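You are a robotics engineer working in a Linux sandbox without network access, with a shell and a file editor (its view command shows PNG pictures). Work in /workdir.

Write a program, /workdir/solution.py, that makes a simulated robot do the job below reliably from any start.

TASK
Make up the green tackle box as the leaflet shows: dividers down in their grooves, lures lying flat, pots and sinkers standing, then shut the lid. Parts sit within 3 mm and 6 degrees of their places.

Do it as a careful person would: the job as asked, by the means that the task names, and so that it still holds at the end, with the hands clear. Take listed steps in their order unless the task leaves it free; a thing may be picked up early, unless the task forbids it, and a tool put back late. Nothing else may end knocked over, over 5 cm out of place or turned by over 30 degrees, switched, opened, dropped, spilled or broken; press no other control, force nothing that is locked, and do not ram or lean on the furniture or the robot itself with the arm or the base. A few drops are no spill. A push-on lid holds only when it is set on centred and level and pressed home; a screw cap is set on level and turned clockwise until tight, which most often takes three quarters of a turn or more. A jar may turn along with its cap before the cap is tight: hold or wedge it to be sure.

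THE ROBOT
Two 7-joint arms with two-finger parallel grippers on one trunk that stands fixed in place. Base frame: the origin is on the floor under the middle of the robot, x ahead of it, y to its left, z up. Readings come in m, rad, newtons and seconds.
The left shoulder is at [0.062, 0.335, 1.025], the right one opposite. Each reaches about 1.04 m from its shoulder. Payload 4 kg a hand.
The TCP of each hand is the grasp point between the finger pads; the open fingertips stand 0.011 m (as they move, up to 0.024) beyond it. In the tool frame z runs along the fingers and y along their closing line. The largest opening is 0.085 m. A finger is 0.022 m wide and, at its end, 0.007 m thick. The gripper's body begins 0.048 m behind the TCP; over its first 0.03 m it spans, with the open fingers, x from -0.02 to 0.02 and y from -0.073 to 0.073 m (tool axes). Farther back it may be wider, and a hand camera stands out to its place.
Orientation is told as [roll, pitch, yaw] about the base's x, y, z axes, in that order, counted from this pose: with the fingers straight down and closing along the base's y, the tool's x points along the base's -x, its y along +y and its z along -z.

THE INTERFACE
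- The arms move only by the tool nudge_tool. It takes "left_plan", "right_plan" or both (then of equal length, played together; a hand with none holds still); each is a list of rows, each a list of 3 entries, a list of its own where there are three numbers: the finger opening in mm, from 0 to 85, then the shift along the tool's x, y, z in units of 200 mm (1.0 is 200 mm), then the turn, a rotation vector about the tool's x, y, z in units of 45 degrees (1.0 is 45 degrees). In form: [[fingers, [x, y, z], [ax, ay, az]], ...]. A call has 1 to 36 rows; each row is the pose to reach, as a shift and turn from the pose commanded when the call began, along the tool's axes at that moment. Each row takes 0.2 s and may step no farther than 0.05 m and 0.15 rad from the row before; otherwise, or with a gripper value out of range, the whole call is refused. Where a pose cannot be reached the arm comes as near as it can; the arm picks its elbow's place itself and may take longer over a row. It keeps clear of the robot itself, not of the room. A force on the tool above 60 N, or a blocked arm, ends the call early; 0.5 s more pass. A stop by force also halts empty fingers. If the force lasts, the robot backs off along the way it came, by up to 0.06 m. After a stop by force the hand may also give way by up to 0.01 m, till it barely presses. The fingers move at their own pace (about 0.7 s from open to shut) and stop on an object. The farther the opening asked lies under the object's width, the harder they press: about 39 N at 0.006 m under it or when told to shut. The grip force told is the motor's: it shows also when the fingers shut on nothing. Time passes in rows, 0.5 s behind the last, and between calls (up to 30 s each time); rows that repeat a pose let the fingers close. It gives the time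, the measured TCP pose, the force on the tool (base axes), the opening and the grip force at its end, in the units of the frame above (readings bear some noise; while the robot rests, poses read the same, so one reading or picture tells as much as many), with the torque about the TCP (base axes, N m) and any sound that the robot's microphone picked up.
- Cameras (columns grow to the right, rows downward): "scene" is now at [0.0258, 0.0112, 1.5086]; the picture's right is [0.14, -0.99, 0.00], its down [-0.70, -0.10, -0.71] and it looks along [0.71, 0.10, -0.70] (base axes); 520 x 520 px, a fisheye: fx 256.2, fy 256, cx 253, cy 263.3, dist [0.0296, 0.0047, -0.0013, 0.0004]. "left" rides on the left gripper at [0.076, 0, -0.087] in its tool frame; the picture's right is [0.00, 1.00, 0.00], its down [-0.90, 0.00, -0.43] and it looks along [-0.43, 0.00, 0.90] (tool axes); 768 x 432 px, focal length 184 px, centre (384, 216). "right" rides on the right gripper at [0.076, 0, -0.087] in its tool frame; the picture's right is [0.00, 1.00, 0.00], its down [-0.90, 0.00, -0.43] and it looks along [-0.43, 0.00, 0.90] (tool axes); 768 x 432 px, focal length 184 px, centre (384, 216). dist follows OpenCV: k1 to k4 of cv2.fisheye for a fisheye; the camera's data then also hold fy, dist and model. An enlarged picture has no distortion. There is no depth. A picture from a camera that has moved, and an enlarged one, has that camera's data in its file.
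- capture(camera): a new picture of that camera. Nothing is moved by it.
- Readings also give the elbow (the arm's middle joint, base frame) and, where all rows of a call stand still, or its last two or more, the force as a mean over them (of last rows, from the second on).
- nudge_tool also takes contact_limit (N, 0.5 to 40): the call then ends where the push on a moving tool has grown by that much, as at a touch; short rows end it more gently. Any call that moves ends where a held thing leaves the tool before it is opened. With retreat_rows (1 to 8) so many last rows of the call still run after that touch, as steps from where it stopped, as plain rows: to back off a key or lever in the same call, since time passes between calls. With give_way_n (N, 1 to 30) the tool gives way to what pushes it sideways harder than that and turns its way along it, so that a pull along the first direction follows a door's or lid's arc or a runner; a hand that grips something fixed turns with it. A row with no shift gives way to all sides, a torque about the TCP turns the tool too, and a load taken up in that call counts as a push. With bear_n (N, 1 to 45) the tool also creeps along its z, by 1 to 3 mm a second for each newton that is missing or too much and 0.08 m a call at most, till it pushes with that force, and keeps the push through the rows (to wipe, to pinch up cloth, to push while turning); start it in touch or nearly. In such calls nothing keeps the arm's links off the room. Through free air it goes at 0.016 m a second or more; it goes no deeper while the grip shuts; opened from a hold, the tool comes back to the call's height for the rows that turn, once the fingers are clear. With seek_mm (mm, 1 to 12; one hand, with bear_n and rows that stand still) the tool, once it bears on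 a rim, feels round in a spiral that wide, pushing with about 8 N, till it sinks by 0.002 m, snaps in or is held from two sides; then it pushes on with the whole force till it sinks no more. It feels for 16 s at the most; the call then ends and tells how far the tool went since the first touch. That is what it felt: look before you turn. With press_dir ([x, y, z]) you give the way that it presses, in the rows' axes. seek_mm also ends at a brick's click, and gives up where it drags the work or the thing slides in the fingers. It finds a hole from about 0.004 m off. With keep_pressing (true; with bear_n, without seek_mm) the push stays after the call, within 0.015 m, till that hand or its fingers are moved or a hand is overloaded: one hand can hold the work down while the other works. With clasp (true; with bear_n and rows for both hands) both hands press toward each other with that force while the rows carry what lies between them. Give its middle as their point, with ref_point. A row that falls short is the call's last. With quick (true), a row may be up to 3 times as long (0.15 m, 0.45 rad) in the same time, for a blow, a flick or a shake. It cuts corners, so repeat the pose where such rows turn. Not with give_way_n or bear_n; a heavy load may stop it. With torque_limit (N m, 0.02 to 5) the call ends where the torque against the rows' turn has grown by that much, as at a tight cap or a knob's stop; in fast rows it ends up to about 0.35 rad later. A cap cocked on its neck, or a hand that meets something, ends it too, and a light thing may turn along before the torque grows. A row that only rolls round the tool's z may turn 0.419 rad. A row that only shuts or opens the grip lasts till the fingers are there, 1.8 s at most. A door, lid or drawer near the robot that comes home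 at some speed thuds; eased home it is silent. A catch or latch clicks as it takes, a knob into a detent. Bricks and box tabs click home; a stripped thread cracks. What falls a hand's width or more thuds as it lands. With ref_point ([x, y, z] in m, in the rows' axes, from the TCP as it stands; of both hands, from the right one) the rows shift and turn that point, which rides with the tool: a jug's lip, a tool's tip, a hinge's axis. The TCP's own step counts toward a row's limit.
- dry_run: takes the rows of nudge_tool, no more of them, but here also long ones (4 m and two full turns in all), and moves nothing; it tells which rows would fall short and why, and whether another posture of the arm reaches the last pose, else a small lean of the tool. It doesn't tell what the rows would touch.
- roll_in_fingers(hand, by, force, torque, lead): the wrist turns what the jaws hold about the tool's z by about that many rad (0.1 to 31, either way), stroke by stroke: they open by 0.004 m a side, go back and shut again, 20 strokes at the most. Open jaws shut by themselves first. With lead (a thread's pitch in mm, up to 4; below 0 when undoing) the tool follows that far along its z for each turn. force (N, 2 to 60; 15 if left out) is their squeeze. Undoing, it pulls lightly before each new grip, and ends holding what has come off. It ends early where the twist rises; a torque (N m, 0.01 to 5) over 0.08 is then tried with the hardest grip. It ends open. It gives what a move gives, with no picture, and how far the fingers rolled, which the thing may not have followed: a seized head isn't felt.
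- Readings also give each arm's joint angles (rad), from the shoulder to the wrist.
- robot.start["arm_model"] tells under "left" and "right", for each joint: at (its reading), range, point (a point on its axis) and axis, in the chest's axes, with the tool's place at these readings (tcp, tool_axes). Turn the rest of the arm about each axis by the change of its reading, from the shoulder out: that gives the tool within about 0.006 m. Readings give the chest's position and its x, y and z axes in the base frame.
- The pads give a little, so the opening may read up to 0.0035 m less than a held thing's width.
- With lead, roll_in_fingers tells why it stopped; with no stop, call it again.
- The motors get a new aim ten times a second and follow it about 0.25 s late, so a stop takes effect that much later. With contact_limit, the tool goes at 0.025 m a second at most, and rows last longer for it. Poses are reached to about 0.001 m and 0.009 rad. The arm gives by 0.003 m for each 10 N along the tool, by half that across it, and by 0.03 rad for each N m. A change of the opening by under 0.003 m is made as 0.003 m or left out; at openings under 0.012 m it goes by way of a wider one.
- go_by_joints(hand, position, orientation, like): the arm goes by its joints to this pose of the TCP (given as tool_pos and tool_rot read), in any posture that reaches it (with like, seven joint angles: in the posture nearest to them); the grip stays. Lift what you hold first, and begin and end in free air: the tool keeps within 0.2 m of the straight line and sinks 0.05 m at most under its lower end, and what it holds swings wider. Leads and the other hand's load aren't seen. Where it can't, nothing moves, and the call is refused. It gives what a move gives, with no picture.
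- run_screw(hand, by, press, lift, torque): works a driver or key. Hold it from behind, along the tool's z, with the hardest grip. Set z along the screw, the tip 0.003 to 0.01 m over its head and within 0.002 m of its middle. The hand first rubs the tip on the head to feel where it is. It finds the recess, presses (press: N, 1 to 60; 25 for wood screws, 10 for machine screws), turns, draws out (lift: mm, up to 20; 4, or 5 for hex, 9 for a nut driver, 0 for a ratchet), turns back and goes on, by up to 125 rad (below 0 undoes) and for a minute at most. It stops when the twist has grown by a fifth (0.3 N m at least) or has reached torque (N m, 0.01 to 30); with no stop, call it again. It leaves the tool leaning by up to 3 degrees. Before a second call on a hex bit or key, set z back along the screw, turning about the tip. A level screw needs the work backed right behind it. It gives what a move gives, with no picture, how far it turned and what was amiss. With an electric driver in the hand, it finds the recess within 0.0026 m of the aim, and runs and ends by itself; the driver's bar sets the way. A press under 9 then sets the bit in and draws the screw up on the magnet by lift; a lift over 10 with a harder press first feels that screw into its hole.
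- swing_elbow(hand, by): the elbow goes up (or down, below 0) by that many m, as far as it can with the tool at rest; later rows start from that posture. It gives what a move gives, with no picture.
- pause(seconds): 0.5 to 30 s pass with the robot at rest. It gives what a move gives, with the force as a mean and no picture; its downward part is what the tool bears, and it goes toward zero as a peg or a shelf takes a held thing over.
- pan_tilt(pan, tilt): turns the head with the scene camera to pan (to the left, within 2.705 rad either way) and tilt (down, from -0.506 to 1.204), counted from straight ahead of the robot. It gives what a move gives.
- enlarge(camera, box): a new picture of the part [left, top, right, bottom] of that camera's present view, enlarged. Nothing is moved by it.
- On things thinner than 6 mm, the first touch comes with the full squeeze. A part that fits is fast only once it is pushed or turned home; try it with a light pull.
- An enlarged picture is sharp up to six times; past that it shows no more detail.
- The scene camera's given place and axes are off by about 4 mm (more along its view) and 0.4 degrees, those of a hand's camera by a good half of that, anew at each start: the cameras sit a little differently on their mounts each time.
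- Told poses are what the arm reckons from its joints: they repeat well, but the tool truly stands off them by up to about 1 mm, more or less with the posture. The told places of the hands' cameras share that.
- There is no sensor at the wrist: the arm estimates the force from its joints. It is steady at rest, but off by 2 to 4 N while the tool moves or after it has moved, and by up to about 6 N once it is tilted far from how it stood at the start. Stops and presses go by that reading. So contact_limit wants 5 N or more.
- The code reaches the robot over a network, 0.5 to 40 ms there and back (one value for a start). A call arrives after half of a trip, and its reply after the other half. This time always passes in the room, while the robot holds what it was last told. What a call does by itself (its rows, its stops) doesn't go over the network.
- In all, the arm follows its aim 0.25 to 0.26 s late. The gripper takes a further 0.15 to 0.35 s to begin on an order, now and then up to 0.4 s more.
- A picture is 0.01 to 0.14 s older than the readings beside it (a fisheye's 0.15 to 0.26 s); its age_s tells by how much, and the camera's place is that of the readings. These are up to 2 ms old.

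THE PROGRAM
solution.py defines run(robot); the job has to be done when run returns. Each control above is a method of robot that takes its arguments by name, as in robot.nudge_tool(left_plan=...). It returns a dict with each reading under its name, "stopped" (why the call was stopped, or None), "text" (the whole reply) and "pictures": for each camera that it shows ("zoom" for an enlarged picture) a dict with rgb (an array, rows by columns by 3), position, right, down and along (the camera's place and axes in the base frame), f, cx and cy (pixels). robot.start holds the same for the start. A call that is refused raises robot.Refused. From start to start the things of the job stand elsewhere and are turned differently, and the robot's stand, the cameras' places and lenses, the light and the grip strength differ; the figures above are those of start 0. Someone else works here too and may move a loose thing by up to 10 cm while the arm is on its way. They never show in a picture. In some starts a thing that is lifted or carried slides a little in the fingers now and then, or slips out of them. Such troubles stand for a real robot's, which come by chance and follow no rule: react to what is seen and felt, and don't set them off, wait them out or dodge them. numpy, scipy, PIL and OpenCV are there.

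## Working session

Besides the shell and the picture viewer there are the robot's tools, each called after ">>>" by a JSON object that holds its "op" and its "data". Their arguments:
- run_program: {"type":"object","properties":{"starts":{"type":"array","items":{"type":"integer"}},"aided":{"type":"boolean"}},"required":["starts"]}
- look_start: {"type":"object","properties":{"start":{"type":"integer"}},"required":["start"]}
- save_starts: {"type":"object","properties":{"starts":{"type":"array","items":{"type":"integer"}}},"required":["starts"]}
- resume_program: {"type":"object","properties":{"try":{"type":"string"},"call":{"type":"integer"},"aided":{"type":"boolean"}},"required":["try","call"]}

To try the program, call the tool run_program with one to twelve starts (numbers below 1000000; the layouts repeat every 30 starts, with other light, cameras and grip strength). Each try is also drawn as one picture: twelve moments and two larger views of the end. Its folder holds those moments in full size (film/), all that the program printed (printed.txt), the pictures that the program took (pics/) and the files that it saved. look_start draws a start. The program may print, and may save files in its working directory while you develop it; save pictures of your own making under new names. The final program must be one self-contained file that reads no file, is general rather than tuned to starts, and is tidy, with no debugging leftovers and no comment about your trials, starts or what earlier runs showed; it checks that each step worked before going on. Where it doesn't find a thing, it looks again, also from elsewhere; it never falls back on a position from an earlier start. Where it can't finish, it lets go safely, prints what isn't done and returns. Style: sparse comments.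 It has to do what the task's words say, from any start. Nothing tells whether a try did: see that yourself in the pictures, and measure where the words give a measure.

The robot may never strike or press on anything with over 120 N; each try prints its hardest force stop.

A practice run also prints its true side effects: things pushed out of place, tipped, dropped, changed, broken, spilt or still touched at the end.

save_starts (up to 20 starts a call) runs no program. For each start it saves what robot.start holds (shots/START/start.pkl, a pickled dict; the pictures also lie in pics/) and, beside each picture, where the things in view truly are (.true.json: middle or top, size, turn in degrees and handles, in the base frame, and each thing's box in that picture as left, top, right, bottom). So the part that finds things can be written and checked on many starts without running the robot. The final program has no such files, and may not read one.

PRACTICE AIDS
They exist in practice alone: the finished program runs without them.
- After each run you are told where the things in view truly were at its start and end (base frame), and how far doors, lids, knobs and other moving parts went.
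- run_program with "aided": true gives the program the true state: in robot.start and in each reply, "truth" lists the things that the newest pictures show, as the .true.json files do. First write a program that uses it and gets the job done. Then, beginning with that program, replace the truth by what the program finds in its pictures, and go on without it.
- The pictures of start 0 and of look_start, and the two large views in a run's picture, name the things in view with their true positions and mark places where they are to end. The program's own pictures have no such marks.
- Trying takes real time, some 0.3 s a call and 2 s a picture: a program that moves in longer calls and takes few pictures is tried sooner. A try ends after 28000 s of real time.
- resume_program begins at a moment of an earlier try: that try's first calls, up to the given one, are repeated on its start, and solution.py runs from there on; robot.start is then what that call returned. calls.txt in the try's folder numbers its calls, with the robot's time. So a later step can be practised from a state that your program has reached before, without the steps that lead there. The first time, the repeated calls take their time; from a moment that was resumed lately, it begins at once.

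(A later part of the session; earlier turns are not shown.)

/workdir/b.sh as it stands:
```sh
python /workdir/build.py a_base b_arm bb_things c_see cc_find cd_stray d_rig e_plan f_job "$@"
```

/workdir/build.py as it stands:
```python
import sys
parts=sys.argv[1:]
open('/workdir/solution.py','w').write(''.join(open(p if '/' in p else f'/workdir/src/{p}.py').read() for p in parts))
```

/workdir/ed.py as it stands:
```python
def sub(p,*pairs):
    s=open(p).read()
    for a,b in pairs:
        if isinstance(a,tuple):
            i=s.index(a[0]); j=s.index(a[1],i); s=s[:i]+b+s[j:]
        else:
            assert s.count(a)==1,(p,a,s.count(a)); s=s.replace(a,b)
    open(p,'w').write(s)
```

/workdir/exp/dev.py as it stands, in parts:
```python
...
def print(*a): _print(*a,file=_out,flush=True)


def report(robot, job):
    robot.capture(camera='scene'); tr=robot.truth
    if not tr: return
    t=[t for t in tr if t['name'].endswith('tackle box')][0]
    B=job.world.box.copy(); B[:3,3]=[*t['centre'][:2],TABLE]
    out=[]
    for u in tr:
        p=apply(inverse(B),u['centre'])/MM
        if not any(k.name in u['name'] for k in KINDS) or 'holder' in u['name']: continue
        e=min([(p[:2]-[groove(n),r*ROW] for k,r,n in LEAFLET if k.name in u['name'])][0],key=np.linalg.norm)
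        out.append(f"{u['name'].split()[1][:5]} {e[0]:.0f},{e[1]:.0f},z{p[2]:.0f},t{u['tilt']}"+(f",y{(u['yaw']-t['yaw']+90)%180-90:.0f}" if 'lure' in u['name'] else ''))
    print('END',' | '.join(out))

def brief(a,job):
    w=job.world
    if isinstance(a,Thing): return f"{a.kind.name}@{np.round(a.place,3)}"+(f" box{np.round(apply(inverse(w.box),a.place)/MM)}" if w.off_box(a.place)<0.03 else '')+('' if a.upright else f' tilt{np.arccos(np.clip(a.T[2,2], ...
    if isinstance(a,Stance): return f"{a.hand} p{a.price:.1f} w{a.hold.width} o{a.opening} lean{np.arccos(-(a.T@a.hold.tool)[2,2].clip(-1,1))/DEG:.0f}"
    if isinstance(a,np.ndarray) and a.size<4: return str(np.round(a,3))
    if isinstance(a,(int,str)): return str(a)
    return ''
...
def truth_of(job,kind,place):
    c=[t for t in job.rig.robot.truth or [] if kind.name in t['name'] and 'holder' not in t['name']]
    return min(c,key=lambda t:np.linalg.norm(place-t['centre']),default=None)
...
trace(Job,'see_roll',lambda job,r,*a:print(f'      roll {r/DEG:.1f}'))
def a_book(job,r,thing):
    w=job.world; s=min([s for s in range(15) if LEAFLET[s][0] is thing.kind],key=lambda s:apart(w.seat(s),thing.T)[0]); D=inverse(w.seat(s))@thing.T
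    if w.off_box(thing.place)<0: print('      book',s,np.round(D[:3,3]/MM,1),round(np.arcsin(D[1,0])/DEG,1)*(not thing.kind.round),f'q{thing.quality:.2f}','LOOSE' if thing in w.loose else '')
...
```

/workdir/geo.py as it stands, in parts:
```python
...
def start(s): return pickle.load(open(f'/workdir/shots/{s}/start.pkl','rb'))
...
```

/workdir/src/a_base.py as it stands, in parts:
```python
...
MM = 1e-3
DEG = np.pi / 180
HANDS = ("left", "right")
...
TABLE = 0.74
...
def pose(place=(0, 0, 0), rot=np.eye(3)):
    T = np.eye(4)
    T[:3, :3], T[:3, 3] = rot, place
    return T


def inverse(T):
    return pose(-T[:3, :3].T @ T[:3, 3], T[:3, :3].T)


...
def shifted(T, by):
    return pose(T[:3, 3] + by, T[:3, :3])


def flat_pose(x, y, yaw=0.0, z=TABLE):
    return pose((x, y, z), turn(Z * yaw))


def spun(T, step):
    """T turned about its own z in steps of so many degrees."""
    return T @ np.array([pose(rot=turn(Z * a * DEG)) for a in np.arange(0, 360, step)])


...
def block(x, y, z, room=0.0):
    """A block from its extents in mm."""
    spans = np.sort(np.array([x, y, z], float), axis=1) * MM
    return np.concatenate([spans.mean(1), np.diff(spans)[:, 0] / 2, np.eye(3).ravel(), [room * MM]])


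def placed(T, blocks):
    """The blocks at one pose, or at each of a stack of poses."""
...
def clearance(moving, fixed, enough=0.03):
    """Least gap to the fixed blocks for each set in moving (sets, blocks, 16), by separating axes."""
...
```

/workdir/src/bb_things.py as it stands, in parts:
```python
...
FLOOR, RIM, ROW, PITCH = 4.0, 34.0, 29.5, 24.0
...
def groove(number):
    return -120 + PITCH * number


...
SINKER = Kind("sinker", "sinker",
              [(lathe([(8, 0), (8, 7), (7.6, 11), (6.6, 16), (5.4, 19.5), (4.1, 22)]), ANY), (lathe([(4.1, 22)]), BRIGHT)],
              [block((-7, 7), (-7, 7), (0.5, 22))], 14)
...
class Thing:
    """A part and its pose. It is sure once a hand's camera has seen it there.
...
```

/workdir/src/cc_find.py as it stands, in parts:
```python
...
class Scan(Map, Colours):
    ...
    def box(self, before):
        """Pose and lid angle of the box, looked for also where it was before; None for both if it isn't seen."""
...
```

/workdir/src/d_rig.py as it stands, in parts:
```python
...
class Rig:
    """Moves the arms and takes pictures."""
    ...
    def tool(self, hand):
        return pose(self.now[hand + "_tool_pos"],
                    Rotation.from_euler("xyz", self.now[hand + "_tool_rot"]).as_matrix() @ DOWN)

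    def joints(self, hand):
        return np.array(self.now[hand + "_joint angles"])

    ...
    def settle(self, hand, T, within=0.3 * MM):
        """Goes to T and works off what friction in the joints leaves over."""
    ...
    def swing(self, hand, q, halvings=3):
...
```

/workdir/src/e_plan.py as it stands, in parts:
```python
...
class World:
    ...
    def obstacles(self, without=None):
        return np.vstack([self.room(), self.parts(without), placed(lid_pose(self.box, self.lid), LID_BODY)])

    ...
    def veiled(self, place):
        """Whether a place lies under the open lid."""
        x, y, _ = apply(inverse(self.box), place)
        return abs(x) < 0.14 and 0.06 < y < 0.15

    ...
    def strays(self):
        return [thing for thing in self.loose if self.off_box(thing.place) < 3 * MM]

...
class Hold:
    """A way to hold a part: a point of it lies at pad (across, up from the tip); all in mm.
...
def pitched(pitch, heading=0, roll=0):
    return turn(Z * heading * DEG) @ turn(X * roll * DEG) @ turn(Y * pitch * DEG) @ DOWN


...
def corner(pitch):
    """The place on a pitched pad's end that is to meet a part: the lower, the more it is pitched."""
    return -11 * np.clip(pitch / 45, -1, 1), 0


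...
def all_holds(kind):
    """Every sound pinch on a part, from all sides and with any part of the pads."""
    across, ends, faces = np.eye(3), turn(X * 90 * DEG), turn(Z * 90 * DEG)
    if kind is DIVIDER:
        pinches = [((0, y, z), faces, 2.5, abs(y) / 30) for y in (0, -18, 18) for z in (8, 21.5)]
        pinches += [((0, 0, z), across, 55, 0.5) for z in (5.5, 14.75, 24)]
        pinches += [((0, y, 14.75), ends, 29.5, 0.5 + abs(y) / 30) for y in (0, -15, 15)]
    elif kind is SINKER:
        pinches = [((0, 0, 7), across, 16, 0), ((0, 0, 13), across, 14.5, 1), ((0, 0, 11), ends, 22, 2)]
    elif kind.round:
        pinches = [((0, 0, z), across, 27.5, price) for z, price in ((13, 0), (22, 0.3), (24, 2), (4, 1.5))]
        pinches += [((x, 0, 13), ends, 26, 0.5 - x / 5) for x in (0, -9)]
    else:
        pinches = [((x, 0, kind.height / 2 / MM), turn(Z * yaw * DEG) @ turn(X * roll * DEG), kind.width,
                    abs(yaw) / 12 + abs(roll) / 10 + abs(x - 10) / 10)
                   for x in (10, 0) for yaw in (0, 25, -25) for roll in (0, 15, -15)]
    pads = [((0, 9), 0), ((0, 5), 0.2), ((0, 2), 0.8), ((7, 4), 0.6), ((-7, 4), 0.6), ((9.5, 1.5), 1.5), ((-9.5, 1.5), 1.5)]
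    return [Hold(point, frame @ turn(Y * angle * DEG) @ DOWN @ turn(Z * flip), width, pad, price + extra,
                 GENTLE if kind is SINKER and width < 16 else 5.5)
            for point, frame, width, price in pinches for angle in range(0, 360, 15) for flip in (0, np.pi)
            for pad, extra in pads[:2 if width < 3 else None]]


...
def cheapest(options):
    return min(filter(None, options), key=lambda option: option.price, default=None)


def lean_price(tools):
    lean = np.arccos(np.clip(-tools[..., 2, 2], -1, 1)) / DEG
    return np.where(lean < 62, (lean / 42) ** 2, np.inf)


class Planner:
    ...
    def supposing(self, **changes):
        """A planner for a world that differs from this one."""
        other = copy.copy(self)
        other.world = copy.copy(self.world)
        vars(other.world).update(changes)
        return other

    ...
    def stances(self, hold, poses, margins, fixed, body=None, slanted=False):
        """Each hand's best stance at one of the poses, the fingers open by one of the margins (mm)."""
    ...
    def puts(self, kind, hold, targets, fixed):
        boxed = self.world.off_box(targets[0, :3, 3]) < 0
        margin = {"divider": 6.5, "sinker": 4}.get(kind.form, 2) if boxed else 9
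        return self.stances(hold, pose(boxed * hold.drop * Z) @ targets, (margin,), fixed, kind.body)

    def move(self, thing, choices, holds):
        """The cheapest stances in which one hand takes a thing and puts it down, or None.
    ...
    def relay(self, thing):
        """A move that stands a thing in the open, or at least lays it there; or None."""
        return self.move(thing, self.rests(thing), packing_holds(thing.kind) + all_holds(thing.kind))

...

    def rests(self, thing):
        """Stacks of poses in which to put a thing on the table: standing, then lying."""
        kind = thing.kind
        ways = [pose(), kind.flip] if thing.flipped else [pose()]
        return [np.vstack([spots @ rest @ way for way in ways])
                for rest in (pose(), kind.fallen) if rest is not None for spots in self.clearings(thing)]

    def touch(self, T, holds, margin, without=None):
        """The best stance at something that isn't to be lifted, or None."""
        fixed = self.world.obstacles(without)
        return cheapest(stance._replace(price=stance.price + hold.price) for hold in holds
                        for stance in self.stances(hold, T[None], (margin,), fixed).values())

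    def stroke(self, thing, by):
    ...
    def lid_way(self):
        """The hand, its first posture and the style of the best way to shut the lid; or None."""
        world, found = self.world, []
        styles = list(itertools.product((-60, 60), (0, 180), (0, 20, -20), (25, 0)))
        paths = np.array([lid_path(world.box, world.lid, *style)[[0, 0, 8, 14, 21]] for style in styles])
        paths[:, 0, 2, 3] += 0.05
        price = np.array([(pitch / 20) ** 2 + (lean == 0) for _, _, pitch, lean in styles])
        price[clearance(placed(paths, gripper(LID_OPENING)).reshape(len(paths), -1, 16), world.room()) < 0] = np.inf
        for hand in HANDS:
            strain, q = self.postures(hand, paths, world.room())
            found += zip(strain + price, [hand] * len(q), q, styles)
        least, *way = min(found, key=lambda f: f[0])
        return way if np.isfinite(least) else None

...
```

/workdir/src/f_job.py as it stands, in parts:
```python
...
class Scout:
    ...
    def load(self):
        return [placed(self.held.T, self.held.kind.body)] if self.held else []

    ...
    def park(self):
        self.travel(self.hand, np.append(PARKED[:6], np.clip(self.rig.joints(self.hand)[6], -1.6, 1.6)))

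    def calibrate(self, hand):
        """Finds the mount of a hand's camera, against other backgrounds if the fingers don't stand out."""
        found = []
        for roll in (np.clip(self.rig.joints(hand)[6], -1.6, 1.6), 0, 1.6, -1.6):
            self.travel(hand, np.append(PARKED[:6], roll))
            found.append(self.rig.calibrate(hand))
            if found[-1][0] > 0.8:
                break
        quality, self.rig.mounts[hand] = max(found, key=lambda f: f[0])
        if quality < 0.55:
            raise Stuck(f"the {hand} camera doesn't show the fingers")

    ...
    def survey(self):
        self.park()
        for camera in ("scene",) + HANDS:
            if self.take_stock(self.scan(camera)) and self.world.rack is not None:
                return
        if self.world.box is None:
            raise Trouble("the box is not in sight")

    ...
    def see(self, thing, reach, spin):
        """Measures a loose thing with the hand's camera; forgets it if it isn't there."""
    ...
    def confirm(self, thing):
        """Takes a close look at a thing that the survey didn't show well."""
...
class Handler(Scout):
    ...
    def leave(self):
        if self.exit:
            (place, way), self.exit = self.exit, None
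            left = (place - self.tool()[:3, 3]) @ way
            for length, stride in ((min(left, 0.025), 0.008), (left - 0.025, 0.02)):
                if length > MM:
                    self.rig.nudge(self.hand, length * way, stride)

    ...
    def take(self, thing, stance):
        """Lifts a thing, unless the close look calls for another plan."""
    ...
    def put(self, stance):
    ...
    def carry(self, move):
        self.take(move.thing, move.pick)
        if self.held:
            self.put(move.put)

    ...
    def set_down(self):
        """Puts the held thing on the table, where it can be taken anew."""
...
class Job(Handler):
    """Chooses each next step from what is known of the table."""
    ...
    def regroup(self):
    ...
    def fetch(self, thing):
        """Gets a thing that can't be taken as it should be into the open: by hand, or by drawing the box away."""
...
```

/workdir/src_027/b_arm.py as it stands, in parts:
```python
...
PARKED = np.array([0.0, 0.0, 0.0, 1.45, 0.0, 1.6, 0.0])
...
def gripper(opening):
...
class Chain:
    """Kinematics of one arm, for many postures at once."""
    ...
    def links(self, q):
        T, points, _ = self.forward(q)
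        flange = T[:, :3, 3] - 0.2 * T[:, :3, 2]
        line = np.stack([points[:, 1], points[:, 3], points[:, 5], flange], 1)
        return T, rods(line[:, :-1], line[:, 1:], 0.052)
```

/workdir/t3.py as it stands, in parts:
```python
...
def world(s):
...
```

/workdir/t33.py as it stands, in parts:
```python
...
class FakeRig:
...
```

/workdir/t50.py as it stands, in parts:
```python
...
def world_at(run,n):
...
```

```bash
cd /workdir; cat > a.py <<'EOF'
from t50 import *
w,e=world_at('038_start124',569); P=Planner(FakeRig(),w)
th=Thing(SINKER,flat_pose(0.5,-0.24,0)@SINKER.fallen); w.loose=[th]
R=P.rests(th); print(len(R),[ (r[0,:3,3].round(2),r[0,2,2].round(2)) for r in R])
fixed=w.obstacles(th); poses=spun(th.T,15)
print(poses[:3,:3,:3].round(2))
n=0
for h in all_holds(SINKER):
    a=lean_price(poses@h.tool).min(); b=lean_price(R[0]@h.tool).min()
    if np.isfinite(a+b):
        pk=P.stances(h,poses,(17,9,4),fixed,SINKER.body,slanted=True); pt=P.puts(SINKER,h,R[0],fixed); n+=1
        if pk or pt: print(h.width,round(h.price,1),round(a,1),round(b,1),list(pk),list(pt))
print(n)
EOF
python a.py | tail -50; grep -n "def spun" -A5 src/a_base.py
```

```text
16 1.5 1.0 2.0 ['right'] []
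16 1.5 1.0 2.0 [] ['left', 'right']
16 0.8 1.0 2.0 ['right'] []
16 0.6 1.0 2.0 ['right'] []
16 1.5 1.0 2.0 ['right'] []
16 0.8 1.0 2.0 ['right'] []
16 0.6 1.0 2.0 ['right'] []
16 1.5 1.0 2.0 ['right'] []
16 0.8 1.0 2.0 ['right'] []
16 0.6 1.0 2.0 ['right'] []
16 0.6 1.0 2.0 [] ['left', 'right']
16 1.5 1.0 2.0 ['right'] []
16 1.5 1.0 2.0 [] ['left', 'right']
16 0.6 1.8 1.1 [] ['left', 'right']
16 1.5 1.8 1.1 [] ['left', 'right']
16 0.6 1.8 1.1 [] ['left', 'right']
16 1.5 1.8 1.1 [] ['left', 'right']
14.5 1.2 1.8 1.1 [] ['left', 'right']
14.5 1.8 1.8 1.1 [] ['left', 'right']
14.5 1.6 1.8 1.1 [] ['left', 'right']
14.5 2.5 1.8 1.1 [] ['left', 'right']
14.5 1.2 1.8 1.1 [] ['left', 'right']
14.5 1.8 1.8 1.1 [] ['left', 'right']
14.5 1.6 1.8 1.1 [] ['left', 'right']
14.5 2.5 1.8 1.1 [] ['left', 'right']
14.5 1.2 1.0 2.0 [] ['left', 'right']
14.5 1.8 1.0 2.0 [] ['left', 'right']
14.5 1.6 1.0 2.0 ['right'] []
14.5 1.6 1.0 2.0 [] ['left', 'right']
14.5 2.5 1.0 2.0 ['right'] []
14.5 2.5 1.0 2.0 [] ['left', 'right']
14.5 1.6 1.0 2.0 ['right'] []
14.5 2.5 1.0 2.0 ['right'] []
14.5 1.6 1.0 2.0 ['right'] []
14.5 2.5 1.0 2.0 ['right'] []
14.5 1.2 1.0 2.0 [] ['left', 'right']
14.5 1.8 1.0 2.0 [] ['left', 'right']
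14.5 1.6 1.0 2.0 ['right'] []
14.5 1.6 1.0 2.0 [] ['left', 'right']
14.5 2.5 1.0 2.0 ['right'] []
14.5 2.5 1.0 2.0 [] ['left', 'right']
14.5 1.2 1.8 1.1 [] ['left', 'right']
14.5 1.8 1.8 1.1 [] ['left', 'right']
14.5 1.6 1.8 1.1 [] ['left', 'right']
14.5 2.5 1.8 1.1 [] ['left', 'right']
14.5 1.2 1.8 1.1 [] ['left', 'right']
14.5 1.8 1.8 1.1 [] ['left', 'right']
14.5 1.6 1.8 1.1 [] ['left', 'right']
14.5 2.5 1.8 1.1 [] ['left', 'right']
112
50:def spun(T, step):
51-    """T turned about its own z in steps of so many degrees."""
52-    return T @ np.array([pose(rot=turn(Z * a * DEG)) for a in np.arange(0, 360, step)])
53-
54-
55-def yaw_of(T):
```

```bash
cd /workdir; cat > /tmp/e.py <<'EOF'
from ed import sub
sub('src/e_plan.py',("pads = [((0, 9), 0), ((0, 5), 0.2), ((0, 2), 0.8), ((7, 4), 0.6), ((-7, 4), 0.6), ((9.5, 1.5), 1.5), ((-9.5, 1.5), 1.5)]",
"pads = [((0, 9), 0), ((0, 5), 0.2), ((0, 2), 0.8)] + [\n        ((side * x, up), price) for x, up, price in ((7, 4, 0.6), (3.5, 1.5, 1), (9.5, 1.5, 1.5)) for side in (1, -1)]"))
sub('src/f_job.py',("""        for hand in HANDS:
            self.calibrate(hand)
        upset""","""        for hand in HANDS:
            self.calibrate(hand)
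        upset"""),
("""        found = []
        for roll in (np.clip(self.rig.joints(hand)[6], -1.6, 1.6), 0, 1.6, -1.6):
""","""        found, q = [], self.rig.joints(hand)
        self.rig.swing(hand, PARKED + [q[0], 0, q[0], 0, 0, 0, q[6]])  # the elbow rises in its own plane, off the wall
        for roll in (np.clip(q[6], -1.6, 1.6), 0, 1.6, -1.6):
"""))
EOF
python /tmp/e.py; cat > a.py <<'EOF'
from t50 import *
w,e=world_at('038_start124',569); P=Planner(FakeRig(),w)
for yaw in range(0,360,45):
    th=Thing(SINKER,flat_pose(0.5,-0.24,yaw*DEG)@SINKER.fallen); w.loose=[th]; t=time.time()
    m=P.relay(th); print(yaw,m and (round(m.price,1),m.pick.hand,m.put.T[2,2].round(2),m.put.T[:2,3].round(2),m.pick.hold.width,[round(np.arccos(-(s.T@s.hold.tool)[2,2])/DEG) for s in (m.pick,m.put)]),round(time.time()-t,1))
for f in sorted(glob.glob('shots/*/start.pkl'),key=lambda f:int(f.split('/')[1])):
    s=pickle.load(open(f,'rb')); out=[]
    for h in HANDS:
        ch=Chain(s,h); q=np.array(s[h+'_joint angles']); via=PARKED+[q[0],0,q[0],0,0,0,q[6]]
        for g in (PARKED+[0,0,0,0,0,0,np.clip(q[6],-1.6,1.6)],via):
            T,l=ch.links(np.linspace(q,g,30)); b=np.concatenate([l,placed(T,gripper(85))],1)
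            wall=block((-500,1500),(700,1000),(0,2500)); y=0.7-clearance(b,wall[None] if wall.ndim==1 else wall,1.0)
            out.append(f'{y[0]:.2f}>{y.max():.2f}' if h=='left' else f'{T[:,1,3].max():.2f}')
    print(f.split('/')[1],*out,end=' | ')
EOF
python a.py
```

```text
0 (np.float64(5.8), 'right', np.float64(1.0), array([ 0.5 , -0.24]), 14.5, [41, 60]) 0.9
45 (np.float64(7.0), 'right', np.float64(1.0), array([ 0.5 , -0.24]), 14.5, [41, 60]) 1.2
90 (np.float64(-0.6), 'right', np.float64(-0.19), array([ 0.51, -0.24]), 16, [4, 4]) 0.4
135 (np.float64(-0.7), 'right', np.float64(-0.19), array([ 0.51, -0.24]), 16, [4, 4]) 0.7
180 (np.float64(6.4), 'left', np.float64(1.0), array([ 0.5 , -0.24]), 14.5, [56, 45]) 0.9
225 (np.float64(5.7), 'right', np.float64(1.0), array([ 0.5 , -0.24]), 14.5, [56, 45]) 0.9
270 (np.float64(5.4), 'right', np.float64(1.0), array([ 0.5 , -0.24]), 14.5, [56, 45]) 0.9
315 (np.float64(5.4), 'right', np.float64(1.0), array([ 0.5 , -0.24]), 14.5, [56, 45]) 0.9
0 0.47>0.47 0.47>0.47 -0.05 -0.05 | 1 0.57>0.57 0.57>0.57 -0.02 -0.02 | 2 0.43>0.43 0.43>0.43 -0.17 -0.17 | 3 0.41>0.43 0.41>0.41 -0.14 -0.14 | 4 0.41>0.41 0.41>0.41 -0.16 -0.16 | 5 0.52>0.52 0.52>0.52 -0.12 -0.12 | 6 0.39>0.39 0.39>0.40 -0.20 -0.20 | 7 0.43>0.43 0.43>0.43 -0.29 -0.29 | 8 0.46>0.46 0.46>0.46 -0.08 -0.08 | 9 0.42>0.42 0.42>0.42 -0.14 -0.14 | 10 0.42>0.42 0.42>0.42 -0.12 -0.12 | 11 0.47>0.47 0.47>0.47 -0.06 -0.06 | 12 0.41>0.44 0.41>0.41 -0.13 -0.13 | 13 0.53>0.53 0.53>0.53 -0.11 -0.11 | 14 0.46>0.46 0.46>0.46 -0.02 -0.02 | 15 0.40>0.40 0.40>0.40 -0.21 -0.21 | 16 0.41>0.43 0.41>0.41 -0.20 -0.20 | 17 0.57>0.60 0.57>0.57 -0.11 -0.11 | 18 0.46>0.46 0.46>0.46 -0.10 -0.10 | 19 0.42>0.42 0.42>0.42 -0.19 -0.19 | 20 0.42>0.42 0.42>0.42 -0.23 -0.23 | 21 0.48>0.48 0.48>0.48 -0.10 -0.10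 | 22 0.47>0.47 0.47>0.47 -0.08 -0.08 | 23 0.39>0.39 0.39>0.40 -0.17 -0.17 | 24 0.43>0.43 0.43>0.43 -0.10 -0.10 | 25 0.43>0.44 0.43>0.43 -0.01 -0.01 | 26 0.41>0.41 0.41>0.41 -0.26 -0.26 | 27 0.50>0.50 0.50>0.50 -0.13 -0.13 | 28 0.46>0.46 0.46>0.46 -0.14 -0.14 | 29 0.57>0.57 0.57>0.57 -0.06 -0.06 | 120 0.44>0.44 0.44>0.44 -0.10 -0.10 | 122 0.40>0.40 0.40>0.40 -0.15 -0.15 | 123 0.39>0.39 0.39>0.40 -0.17 -0.17 | 124 0.47>0.47 0.47>0.47 -0.20 -0.20 | 125 0.58>0.61 0.58>0.58 -0.09 -0.09 | 155 0.44>0.45 0.44>0.44 -0.13 -0.13 | 185 0.58>0.58 0.58>0.58 -0.09 -0.09 | 
```

```bash
cd /workdir; cat > /tmp/e.py <<'EOF'
from ed import sub
sub('src/e_plan.py',(('    def rests(self, thing):','    def touch(self'),'''    def rests(self, thing):
        """Stacks of poses in which to put a thing on the table: standing, or else lying so that it can be stood up next."""
        kind, clearings = thing.kind, self.clearings(thing)
        standing = [np.vstack([spots, spots @ kind.flip]) if thing.flipped else spots for spots in clearings]
        lying = [spots @ kind.fallen for spots in clearings if kind.fallen is not None]
        then = self.supposing(loose=[other for other in self.world.loose if other is not thing])
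        yield from standing
        for poses in lying[:2]:
            if handy := [T for T in poses if then.move(Thing(kind, T), standing[:1], all_holds(kind))]:
                yield np.array(handy)
        yield from lying

'''))
sub('exp/dev.py',("def a_book(job","""_grip=Rig.grip
def grip(self,hand,opening):
    r=_grip(self,hand,opening)
    if sys._getframe(1).f_code.co_name=='pinch' and self.now[hand+'_grip_force']>0: print(f"      pinch {opening:.1f}->{r:.1f} {self.now[hand+'_grip_force']:.0f}N",np.round(self.now[hand+'_force']))
    return r
Rig.grip=grip
def a_book(job"""),
("    if not tr: return\n","    if not tr or job.world.box is None: return\n"))
EOF
python /tmp/e.py; python a.py | head -8
cat > exp/x.py <<'EOF'

def main(robot):
    global TMAX
    TMAX=1e9
    job=Job(robot)
    for h in HANDS: job.calibrate(h)
    job.survey(); w=job.world; job.prepared=True; rig=job.rig; P=job.planner
    cases=[(13.5,14,1.7),(6,16.3,5.5),(9,15.4,2.5),(4,16.4,5.5),(6,16.3,2.5),(11,14.8,2.2)]
    k=0
    for n in range(70):
        if robot.last['t']>1250: break
        try:
            S=[t for t in w.loose if t.kind is SINKER and not w.veiled(t.place)]
            for t in S:
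                if t.quality<0.6 and not t.sure: job.confirm(t); break
            else:
                down=[t for t in S if not t.upright]
                if down: job.fetch(down[0]); continue
                z,width,sq=cases[k%len(cases)]; k+=1
                hold=Hold((0,0,z),pitched(45),width,corner(45),0,sq,19.8-z)
                th=S[(k//len(cases))%len(S)]
                st=cheapest(P.stances(hold,spun(th.T,15),(17,),w.obstacles(th),SINKER.body).values())
                if not st: continue
                print('CASE',z,sq)
                job.take(th,st)
                if not job.held: continue
                hand=job.hand; T=job.tool(); q=rig.joints(hand); w0=rig.width(hand)
                rig.swing(hand,q+[0,-0.15,0,0,0,0,0]); rig.swing(hand,q); robot.pause(seconds=5)
                rig.settle(hand,shifted(th.T@hold.tool,(hold.drop+0.012)*Z)); rig.settle(hand,shifted(th.T@hold.tool,hold.drop*Z))
                robot.capture(camera=hand); u=truth_of(job,SINKER,th.place); w1=rig.width(hand)
                rig.grip(hand,width+4); job.held=None; w.loose.append(th); job.leave()
                robot.capture(camera=hand); v=truth_of(job,SINKER,th.place)
                print('RESULT',z,sq,f'w {w0:.1f} {w1:.1f}','sag',round((u['centre'][2]-TABLE-hold.drop)/MM-13,1),'t',u['tilt'],'->',np.round((np.array(v['centre'])-th.place)[:2]/MM,1),'t',v['tilt'])
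                job.see(th,12*MM,12*DEG)
                if v['tilt']>5: th.sure=False; job.survey()
        except Trouble as e:
            print('RESULT trouble',e)
            try:
                job.regroup()
                if job.held: job.set_down()
            except Trouble as e: print('again',e)
    job.park()
EOF
sh b.sh exp/dev.py exp/x.py
```

```text
0 (np.float64(5.8), 'right', np.float64(1.0), array([ 0.5 , -0.24]), 14.5, [41, 60]) 1.0
45 (np.float64(7.0), 'right', np.float64(1.0), array([ 0.5 , -0.24]), 14.5, [41, 60]) 1.2
90 (np.float64(-0.6), 'right', np.float64(-0.19), array([ 0.51, -0.24]), 16, [4, 4]) 9.8
135 (np.float64(-0.7), 'right', np.float64(-0.19), array([ 0.51, -0.24]), 16, [4, 4]) 10.0
180 (np.float64(6.4), 'left', np.float64(1.0), array([ 0.5 , -0.24]), 14.5, [56, 45]) 0.9
225 (np.float64(5.7), 'right', np.float64(1.0), array([ 0.5 , -0.24]), 14.5, [56, 45]) 1.0
270 (np.float64(5.4), 'right', np.float64(1.0), array([ 0.5 , -0.24]), 14.5, [56, 45]) 0.7
315 (np.float64(5.4), 'right', np.float64(1.0), array([ 0.5 , -0.24]), 14.5, [56, 45]) 0.7
```

>>> {"op": "run_program", "data": {"starts": [122,124,125], "aided": true}}

```text
start 122: the program ran to its end; ended at 276 s after 183 calls; force stops 0; side effects: none; picture: runs/040_start122/film.png
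truly, at the start (base frame, m): green tackle box middle [0.656, 0.034, 0.757], turned 32.0 degrees; box divider middle [0.463, 0.284, 0.761], turned -88.0 degrees; box divider middle [0.464, 0.25, 0.761], turned -88.0 degrees; box divider middle [0.465, 0.216, 0.761], turned -88.0 degrees; box divider middle [0.466, 0.182, 0.761], turned -88.0 degrees; box divider middle [0.468, 0.148, 0.761], turned -88.0 degrees; box divider middle [0.469, 0.114, 0.761], turned -88.0 degrees; green minnow lure middle [0.581, 0.288, 0.748], turned -71.0 degrees; white popper lure middle [0.668, 0.397, 0.748], turned -79.0 degrees; orange crank lure middle [0.514, 0.378, 0.748], turned 11.0 degrees; yellow shot pot middle [0.729, -0.177, 0.753], turned -101.0 degrees; blue swivel pot middle [0.599, -0.145, 0.753], turned -121.0 degrees; red bead pot middle [0.738, -0.372, 0.753], turned 35.0 degrees; bell sinker middle [0.536, -0.194, 0.753], turned -71.0 degrees; bell sinker middle [0.492, -0.187, 0.753], turned -102.0 degrees; bell sinker middle [0.765, -0.326, 0.753], turned 90.0 degrees
truly, at the end (base frame, m): green tackle box middle [0.656, 0.034, 0.757], turned 32.0 degrees; box divider middle [0.463, 0.284, 0.761], turned -88.0 degrees; box divider middle [0.464, 0.25, 0.761], turned -88.0 degrees; box divider middle [0.465, 0.216, 0.761], turned -88.0 degrees; box divider middle [0.466, 0.182, 0.761], turned -88.0 degrees; box divider middle [0.468, 0.148, 0.761], turned -88.0 degrees; box divider middle [0.469, 0.114, 0.761], turned -88.0 degrees; green minnow lure middle [0.581, 0.288, 0.748], turned -71.0 degrees; white popper lure middle [0.668, 0.397, 0.748], turned -79.0 degrees; orange crank lure middle [0.514, 0.378, 0.748], turned 11.0 degrees; yellow shot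 pot middle [0.729, -0.177, 0.753], turned -101.0 degrees; blue swivel pot middle [0.599, -0.145, 0.753], turned -121.0 degrees; red bead pot middle [0.738, -0.372, 0.753], turned 35.0 degrees; bell sinker middle [0.523, -0.171, 0.747], turned 51.0 degrees; bell sinker middle [0.503, -0.192, 0.753], turned -105.0 degrees; bell sinker middle [0.653, -0.277, 0.753], turned 41.0 degrees

start 124: the program ran to its end; ended at 477 s after 314 calls; force stops 0; side effects: none; picture: runs/040_start124/film.png
truly, at the start (base frame, m): green tackle box middle [0.381, 0.008, 0.757], turned -71.0 degrees; box divider middle [0.372, 0.383, 0.761], turned -90.0 degrees; box divider middle [0.372, 0.349, 0.761], turned -90.0 degrees; box divider middle [0.372, 0.315, 0.761], turned -90.0 degrees; box divider middle [0.372, 0.281, 0.761], turned -90.0 degrees; box divider middle [0.372, 0.247, 0.761], turned -90.0 degrees; box divider middle [0.372, 0.213, 0.761], turned -90.0 degrees; green minnow lure middle [0.435, 0.231, 0.748], turned 102.0 degrees; white popper lure middle [0.295, 0.34, 0.748], turned 53.0 degrees; orange crank lure middle [0.525, 0.023, 0.748], turned 113.0 degrees; yellow shot pot middle [0.358, -0.381, 0.753], turned -92.0 degrees; blue swivel pot middle [0.542, 0.151, 0.753], turned -153.0 degrees; red bead pot middle [0.634, -0.101, 0.753], turned -64.0 degrees; bell sinker middle [0.54, -0.168, 0.753], turned 93.0 degrees; bell sinker middle [0.44, -0.379, 0.753], turned 111.0 degrees; bell sinker middle [0.473, -0.299, 0.753], turned 154.0 degrees
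truly, at the end (base frame, m): green tackle box middle [0.381, 0.008, 0.757], turned -71.0 degrees; box divider middle [0.372, 0.383, 0.761], turned -90.0 degrees; box divider middle [0.372, 0.349, 0.761], turned -90.0 degrees; box divider middle [0.372, 0.315, 0.761], turned -90.0 degrees; box divider middle [0.372, 0.281, 0.761], turned -90.0 degrees; box divider middle [0.372, 0.247, 0.761], turned -90.0 degrees; box divider middle [0.372, 0.213, 0.761], turned -90.0 degrees; green minnow lure middle [0.435, 0.231, 0.748], turned 102.0 degrees; white popper lure middle [0.295, 0.34, 0.748], turned 53.0 degrees; orange crank lure middle [0.525, 0.023, 0.748], turned 113.0 degrees; yellow shot pot middle [0.358, -0.381, 0.753], turned -92.0 degrees; blue swivel pot middle [0.542, 0.151, 0.753], turned -153.0 degrees; red bead pot middle [0.634, -0.101, 0.753], turned -64.0 degrees; bell sinker middle [0.559, -0.24, 0.753], turned -105.0 degrees; bell sinker middle [0.421, -0.394, 0.747], turned 131.0 degrees; bell sinker middle [0.439, -0.239, 0.753], turned -104.0 degrees
truly, parts that move: tackle box lid turns from 0 (shut) to 125 (open) degrees: 125 at the start, 125 to 125 on the way, 125 at the end

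start 125: the program ran to its end; ended at 1207 s after 836 calls; force stops 0; side effects: none; picture: runs/040_start125/film.png
truly, at the start (base frame, m): green tackle box middle [0.507, 0.006, 0.757], turned -7.0 degrees; box divider middle [0.38, 0.426, 0.761], turned -71.0 degrees; box divider middle [0.391, 0.394, 0.761], turned -71.0 degrees; box divider middle [0.402, 0.362, 0.761], turned -71.0 degrees; box divider middle [0.413, 0.329, 0.761], turned -71.0 degrees; box divider middle [0.424, 0.297, 0.761], turned -71.0 degrees; box divider middle [0.434, 0.265, 0.761], turned -71.0 degrees; green minnow lure middle [0.6, 0.219, 0.748], turned 173.0 degrees; white popper lure middle [0.633, 0.329, 0.748], turned -37.0 degrees; orange crank lure middle [0.544, 0.262, 0.748], turned 2.0 degrees; yellow shot pot middle [0.352, -0.223, 0.753], turned 70.0 degrees; blue swivel pot middle [0.447, -0.24, 0.753], turned -115.0 degrees; red bead pot middle [0.458, -0.158, 0.753], turned -8.0 degrees; bell sinker middle [0.465, -0.112, 0.753], turned 170.0 degrees; bell sinker middle [0.435, -0.322, 0.753], turned -124.0 degrees; bell sinker middle [0.359, -0.15, 0.753], turned 1.0 degrees
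truly, at the end (base frame, m): green tackle box middle [0.504, 0.105, 0.757], turned 11.0 degrees; box divider middle [0.38, 0.426, 0.761], turned -71.0 degrees; box divider middle [0.391, 0.394, 0.761], turned -71.0 degrees; box divider middle [0.402, 0.362, 0.761], turned -71.0 degrees; green minnow lure middle [0.6, 0.219, 0.748], turned 173.0 degrees; white popper lure middle [0.633, 0.329, 0.748], turned -37.0 degrees; orange crank lure middle [0.544, 0.262, 0.748], turned 2.0 degrees; yellow shot pot middle [0.352, -0.223, 0.753], turned 70.0 degrees; blue swivel pot middle [0.447, -0.24, 0.753], turned -115.0 degrees; red bead pot middle [0.556, -0.167, 0.753], turned -7.0 degrees; bell sinker middle [0.435, -0.131, 0.747], turned 127.0 degrees; bell sinker middle [0.415, -0.055, 0.747], turned -170.0 degrees; bell sinker middle [0.393, -0.091, 0.747], turned 10.0 degrees; tackle box lid middle [0.485, 0.203, 0.825], turned to 125.0 degrees (shut 0.0, open 125.0); divider holder middle [0.407, 0.346, 0.747], turned -71.0 degrees
truly, parts that move: tackle box lid turns from 0 (shut) to 125 (open) degrees: 125 at the start, 125 to 125 on the way, 125 at the end
```

```bash
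cd /workdir; for s in 122 124 125; do echo == $s; grep -E "RESULT|pinch|CASE|fetch|Error|Stuck|File|take sinker.*tilt" runs/040_start$s/log.txt | sed -E 's/@\[[^]]*\]//; s/; the commanded.*//; s/^ +//' | tr '\n' ' ' | sed -E 's/ (CASE|\[[0-9]+ [0-9]+s\] fetch)/\n\1/g' | cut -c1-260; done
```

```text
== 122
CASE 13.5 1.7 pinch 12.3->9.1 22N [-7.  1. 12.] pinch 31.0->31.5 0N [ 1. -2. -0.] RESULT trouble the fingers didn't get the hold they were after
CASE 6 5.5 pinch 10.8->16.3 21N [-2. -1. -2.] RESULT 6 5.5 w 16.3 16.3 sag -0.8 t 0 -> [-20.9  31. ] t 101 RESULT trouble the sinker isn't where it was
[89 125s] fetch sinker tilt101 [89 125s] take sinker tilt101 right p3.2 w14.5 o31.5 lean56 pinch 12.8->14.4 18N [-1. -1. -3.]
CASE 9 2.5 pinch 12.9->15.6 17N [ 1. -2. -1.] RESULT trouble stopped in row 1 (left hand): the held thing left the tool
CASE 6 5.5 pinch 10.8->16.3 21N [ 1. -1. -1.] RESULT 6 5.5 w 16.3 16.3 sag 1.2 t 0 -> [-1.9  3. ] t 0 
== 124
CASE 13.5 1.7 pinch 12.3->13.6 5N [ 3. -2.  5.] RESULT 13.5 1.7 w 13.6 13.6 sag 0.7 t 1 -> [15.6 22.7] t 101 RESULT trouble the sinker isn't where it was
[72 92s] fetch sinker tilt101 [72 92s] take sinker tilt101 right p3.2 w14.5 o31.5 lean41
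[75 105s] fetch sinker tilt101 [75 105s] take sinker tilt101 right p-0.1 w16 o33 lean4 pinch 10.5->16.0 24N [ 2. -1.  0.]
[98 149s] fetch sinker tilt101 [98 149s] take sinker tilt101 right p0.6 w14.5 o31.5 lean41 pinch 12.8->16.0 18N [ 0. -1.  1.]
CASE 6 5.5 pinch 10.8->16.4 26N [ 2. -1.  2.] RESULT 6 5.5 w 16.4 16.4 sag 0.2 t 0 -> [0.4 0. ] t 0
CASE 9 2.5 pinch 12.9->15.6 18N [ 1. -2.  1.] RESULT 9 2.5 w 15.6 15.6 sag -0.8 t 0 -> [-21.3 -22.7] t 101 RESULT trouble the sinker isn't where it was
CASE 4 5.5 pinch 10.9->16.4 24N [ 1. -1.  0.] RESULT 4 5.5 w 16.4 16.4 sag 0.2 t 0 -> [-0.4  0.9] t 0
CASE 6 2.5 pinch 13.8->16.4 18N [ 2. -2.  2.] RESULT 6 2.5 w 16.4 16.4 sag 0.2 t 1 -> [-20.2 -15.3] t 101 RESULT trouble the sinker isn't where it was
[292 429s] fetch sinker tilt101 [292 429s] take sinker tilt101 right p3.8 w14.5 o31.5 lean56 pinch 12.8->15.2 18N [ 1. -1. -1.]
[313 477s] fetch sinker tilt101 File "solution.py", line 2503, in run File "solution.py", line 2528, in main if down: job.fetch(down[0]); continue File "solution.py", line 2444, in g File "solution.py", line 2323, in fetch File "solution.py", line 2444, in g F
== 125
CASE 13.5 1.7 pinch 12.3->13.7 18N [-0.  2.  2.] RESULT 13.5 1.7 w 13.7 13.7 sag -0.3 t 1 -> [ 0.8 -4.5] t 0
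CASE 6 5.5 pinch 10.8->16.1 17N [2. 2. 0.] RESULT 6 5.5 w 16.1 16.1 sag 1.2 t 0 -> [-2.2 -0.2] t 0
CASE 9 2.5 pinch 12.9->15.6 16N [0. 3. 2.] RESULT 9 2.5 w 15.6 15.6 sag 0.2 t 0 -> [-0.4 29.6] t 101 RESULT trouble the sinker isn't where it was
CASE 4 5.5 pinch 10.9->16.3 18N [1. 2. 2.] RESULT 4 5.5 w 16.3 16.3 sag 1.2 t 0 -> [-2.4 -1.4] t 0
CASE 6 2.5 pinch 13.8->16.1 16N [0. 0. 1.] RESULT 6 2.5 w 16.1 16.1 sag 0.2 t 0 -> [-3.   4.8] t 0
CASE 11 2.2 pinch 12.6->15.1 18N [0. 2. 2.] RESULT 11 2.2 w 15.1 15.1 sag 1.2 t 1 -> [-25.1 -20.9] t 101 RESULT trouble the sinker isn't where it was
CASE 13.5 1.7 RESULT trouble the sinker isn't where it was
[241 313s] fetch sinker tilt101 [241 313s] take sinker tilt101 right p0.9 w14.5 o31.5 lean41 pinch 12.8->16.1 17N [ 2. -0.  1.]
CASE 6 5.5 pinch 10.8->16.3 17N [-1. -0. -1.] RESULT 6 5.5 w 16.3 16.3 sag 0.2 t 0 -> [ 1.2 -0.1] t 0
CASE 9 2.5 pinch 12.9->15.6 18N [2. 4. 3.] RESULT 9 2.5 w 15.6 15.6 sag 0.2 t 0 -> [-9.7 28.8] t 101 RESULT trouble the sinker isn't where it was
CASE 4 5.5 pinch 10.9->16.3 17N [-0.  1.  1.] RESULT 4 5.5 w 16.3 16.3 sag 1.2 t 0 -> [ 1.7 -0.8] t 0
CASE 6 2.5 pinch 13.8->16.3 17N [2. 1. 2.] RESULT 6 2.5 w 16.3 16.3 sag 1.2 t 0 -> [ 3.2 -1.5] t 0
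CASE 11 2.2 RESULT trouble no free way for the arm
CASE 13.5 1.7 pinch 12.3->13.9 16N [1. 2. 2.] RESULT 13.5 1.7 w 13.9 13.9 sag 0.7 t 0 -> [ 2.5 -7.1] t 0
CASE 6 5.5 pinch 10.8->16.1 17N [2. 2. 2.] RESULT 6 5.5 w 16.1 16.1 sag 0.2 t 0 -> [2.  1.9] t 0
CASE 9 2.5 pinch 12.9->15.6 16N [-0.  2.  2.] RESULT 9 2.5 w 15.6 15.6 sag 0.2 t 0 -> [-29.6  -4.7] t 101 RESULT trouble the sinker isn't where it was
[661 951s] fetch sinker tilt101 [661 951s] take sinker tilt101 left p2.6 w14.5 o31.5 lean41 RESULT trouble no free way for the arm
[669 960s] fetch sinker tilt101 [669 960s] take sinker tilt101 left p3.2 w14.5 o31.5 lean41 RESULT trouble no free way for the arm
[676 966s] fetch sinker tilt101 [676 966s] take sinker tilt101 right p-0.4 w16 o33 lean4 pinch 10.5->16.3 17N [-2.  1.  0.]
[702 1013s] fetch sinker tilt101 [702 1013s] take sinker tilt101 left p0.7 w14.5 o31.5 lean41 pinch 12.8->15.6 16N [1. 0. 2.]
CASE 4 5.5 pinch 10.9->16.3 17N [1. 0. 2.] RESULT 4 5.5 w 16.3 16.3 sag 0.2 t 0 -> [ 3.6 -2.1] t 0
CASE 6 2.5 pinch 13.8->16.3 16N [ 1. -1.  3.] RESULT 6 2.5 w 16.3 16.3 sag 0.2 t 0 -> [-2.9  2.5] t 0
CASE 11 2.2 pinch 12.6->14.9 16N [ 2. -0.  3.] RESULT 11 2.2 w 14.9 14.9 sag 0.2 t 0 -> [-16.3  25.4] t 101 RESULT trouble the sinker isn't where it was File "solution.py", line 2503, in run File "solution.py", line 2531, in main ZeroDivisionError: integer mod
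```

```bash
cd /workdir; grep -B2 -A14 "Traceback" runs/040_start124/log.txt | tail -8; tail -5 runs/040_start122/log.txt; grep -B3 "no free way" runs/040_start125/log.txt | cut -c1-150
cat > exp/x.py <<'EOF'

def main(robot):
    global TMAX
    TMAX=1e9
    job=Job(robot)
    for h in HANDS: job.calibrate(h)
    job.survey(); w=job.world; job.prepared=True; rig=job.rig; P=job.planner
    cases=[(4,16.4,5.5,4),(6.5,16.3,5.5,4),(4,16.4,5.5,1.5),(6.5,16.3,5.5,1.5),(6.5,16.3,2.5,1.5),(13.5,14,1.7,4)]
    k=0; th=None
    for n in range(90):
        if robot.last['t']>1000: break
        try:
            if th is None:
                for t in w.strays(): w.loose.remove(t) if False else None
                S=[t for t in w.loose if t.kind is SINKER and t.upright and t not in w.strays()]
                if not S: break
                seat=w.box@pose(np.array([groove((4.5,7.5,1.5)[3-len(S)]),-ROW,FLOOR])*MM)
                m=P.move(S[0],[spun(seat,90)],[Hold((0,0,3),pitched(p),16.4,corner(p)) for p in (0,12,-12)])
                if not m: w.loose.remove(S[0]); continue
                job.book=lambda t:None
                job.carry(m); th=w.loose[-1]; continue
            z,width,sq,op=cases[k%len(cases)]; k+=1
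            th.T=pose(th.T[:3,3],w.box[:3,:3]); st=None
            for p in (45,-45,30,-30,15,-15,0):
                hold=Hold((0,0,z),pitched(p),width,corner(45*np.sign(p)),0,sq,19.8-z)
                st=st or cheapest(P.stances(hold,spun(th.T,90),(7,),w.obstacles(th),SINKER.body).values())
            hold=st.hold
            job.take(th,st) 
            if not job.held: continue
            hand=job.hand; G=pose(seat[:3,3],th.T[:3,:3]); G=w.box@pose(np.array([(inverse(w.box)@seat)[0,3]/MM,-ROW,FLOOR])*MM); G[:3,:3]=th.T[:3,:3]
            rig.settle(hand,shifted(G@hold.tool,(hold.drop+0.012)*Z)); rig.settle(hand,shifted(G@hold.tool,hold.drop*Z))
            robot.capture(camera=hand); u=truth_of(job,SINKER,G[:3,3])
            rig.grip(hand,width+op); job.held=None; w.loose.append(th); th.T=G; job.exit=job.tool()[:3,3]+0.05*Z,Z; job.leave()
            robot.capture(camera=hand); v=truth_of(job,SINKER,G[:3,3])
            print('RESULT',z,sq,op,brief(st,job).split()[-1],np.round((np.array(v['centre'])-u['centre'])@G[:3,:2]/MM,0),'t',v['tilt'])
            if v['tilt']>5: th.T=pose(np.array(v['centre'])-0.011*Z); th=None
            else: job.see(th,12*MM,12*DEG)
        except Trouble as e:
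            print('RESULT trouble',e)
            try:
                job.regroup()
                if job.held: job.set_down()
            except Trouble as e: print('again',e)
            if th not in w.loose: th=None
    job.park()
EOF
sh b.sh exp/dev.py exp/x.py
```

```text
  File "solution.py", line 2444, in g
    r=f(self,*a,**k)
  File "solution.py", line 2323, in fetch
    self.make_room(lambda planner: planner.relay(thing), unit(self.world.box[:3, 3] - thing.place))
    ~~~~~~~~~~~~~~^^^^^^^^^^^^^^^^^^^^^^^^^^^^^^^^^^^^^^^^^^^^^^^^^^^^^^^^^^^^^^^^^^^^^^^^^^^^^^^^^
  File "solution.py", line 2444, in g
    r=f(self,*a,**k)
  File "solution.py", line 2260, in make_room
      see q0.66 [-0.1 -0. ] t0
      pinch 10.8->16.3 21N [ 1. -1. -1.]
RESULT 6 5.5 w 16.3 16.3 sag 1.2 t 0 -> [-1.9  3. ] t 0
      see q0.68 [-0.1 -0.4] t0
END divid -6,285,z21,t0 | divid -23,256,z21,t0 | divid -40,226,z21,t0 | divid -57,197,z21,t0 | divid -74,167,z21,t0 | divid -91,138,z21,t0 | minno 144,225,z8,t3,y77 | poppe 132,330,z8,t3,y69 | crank 76,396,z8,t3,y-21 | shot -51,-247,z13,t0 | swive -192,-150,z13,t0 | bead -76,-357,z13,t0 | sinke -113,-73,z7,t101 | sinke -141,-80,z13,t0 | sinke -60,-232,z13,t0
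      see q0.64 [-0.3  0.1] t0
CASE 11 2.2
[510 731s] take sinker@[ 0.436 -0.332  0.751] left p1.0 w14.8 o31.8 lean45
RESULT trouble no free way for the arm
--
      stock True missing ['sinker'] lid 125 sin0.55 whi0.91 ora0.76 gre0.49 red0.86 yel0.86 blu0.79 sin0.55
[661 951s] fetch sinker@[ 0.413 -0.337  0.747] tilt101
[661 951s] take sinker@[ 0.413 -0.337  0.747] tilt101 left p2.6 w14.5 o31.5 lean41
RESULT trouble no free way for the arm
--
      stock True missing ['sinker'] lid 125 sin0.55 whi0.91 ora0.73 gre0.50 red0.86 yel0.85 blu0.81 sin0.55
[669 960s] fetch sinker@[ 0.413 -0.337  0.747] tilt101
[669 960s] take sinker@[ 0.413 -0.337  0.747] tilt101 left p3.2 w14.5 o31.5 lean41
RESULT trouble no free way for the arm
```

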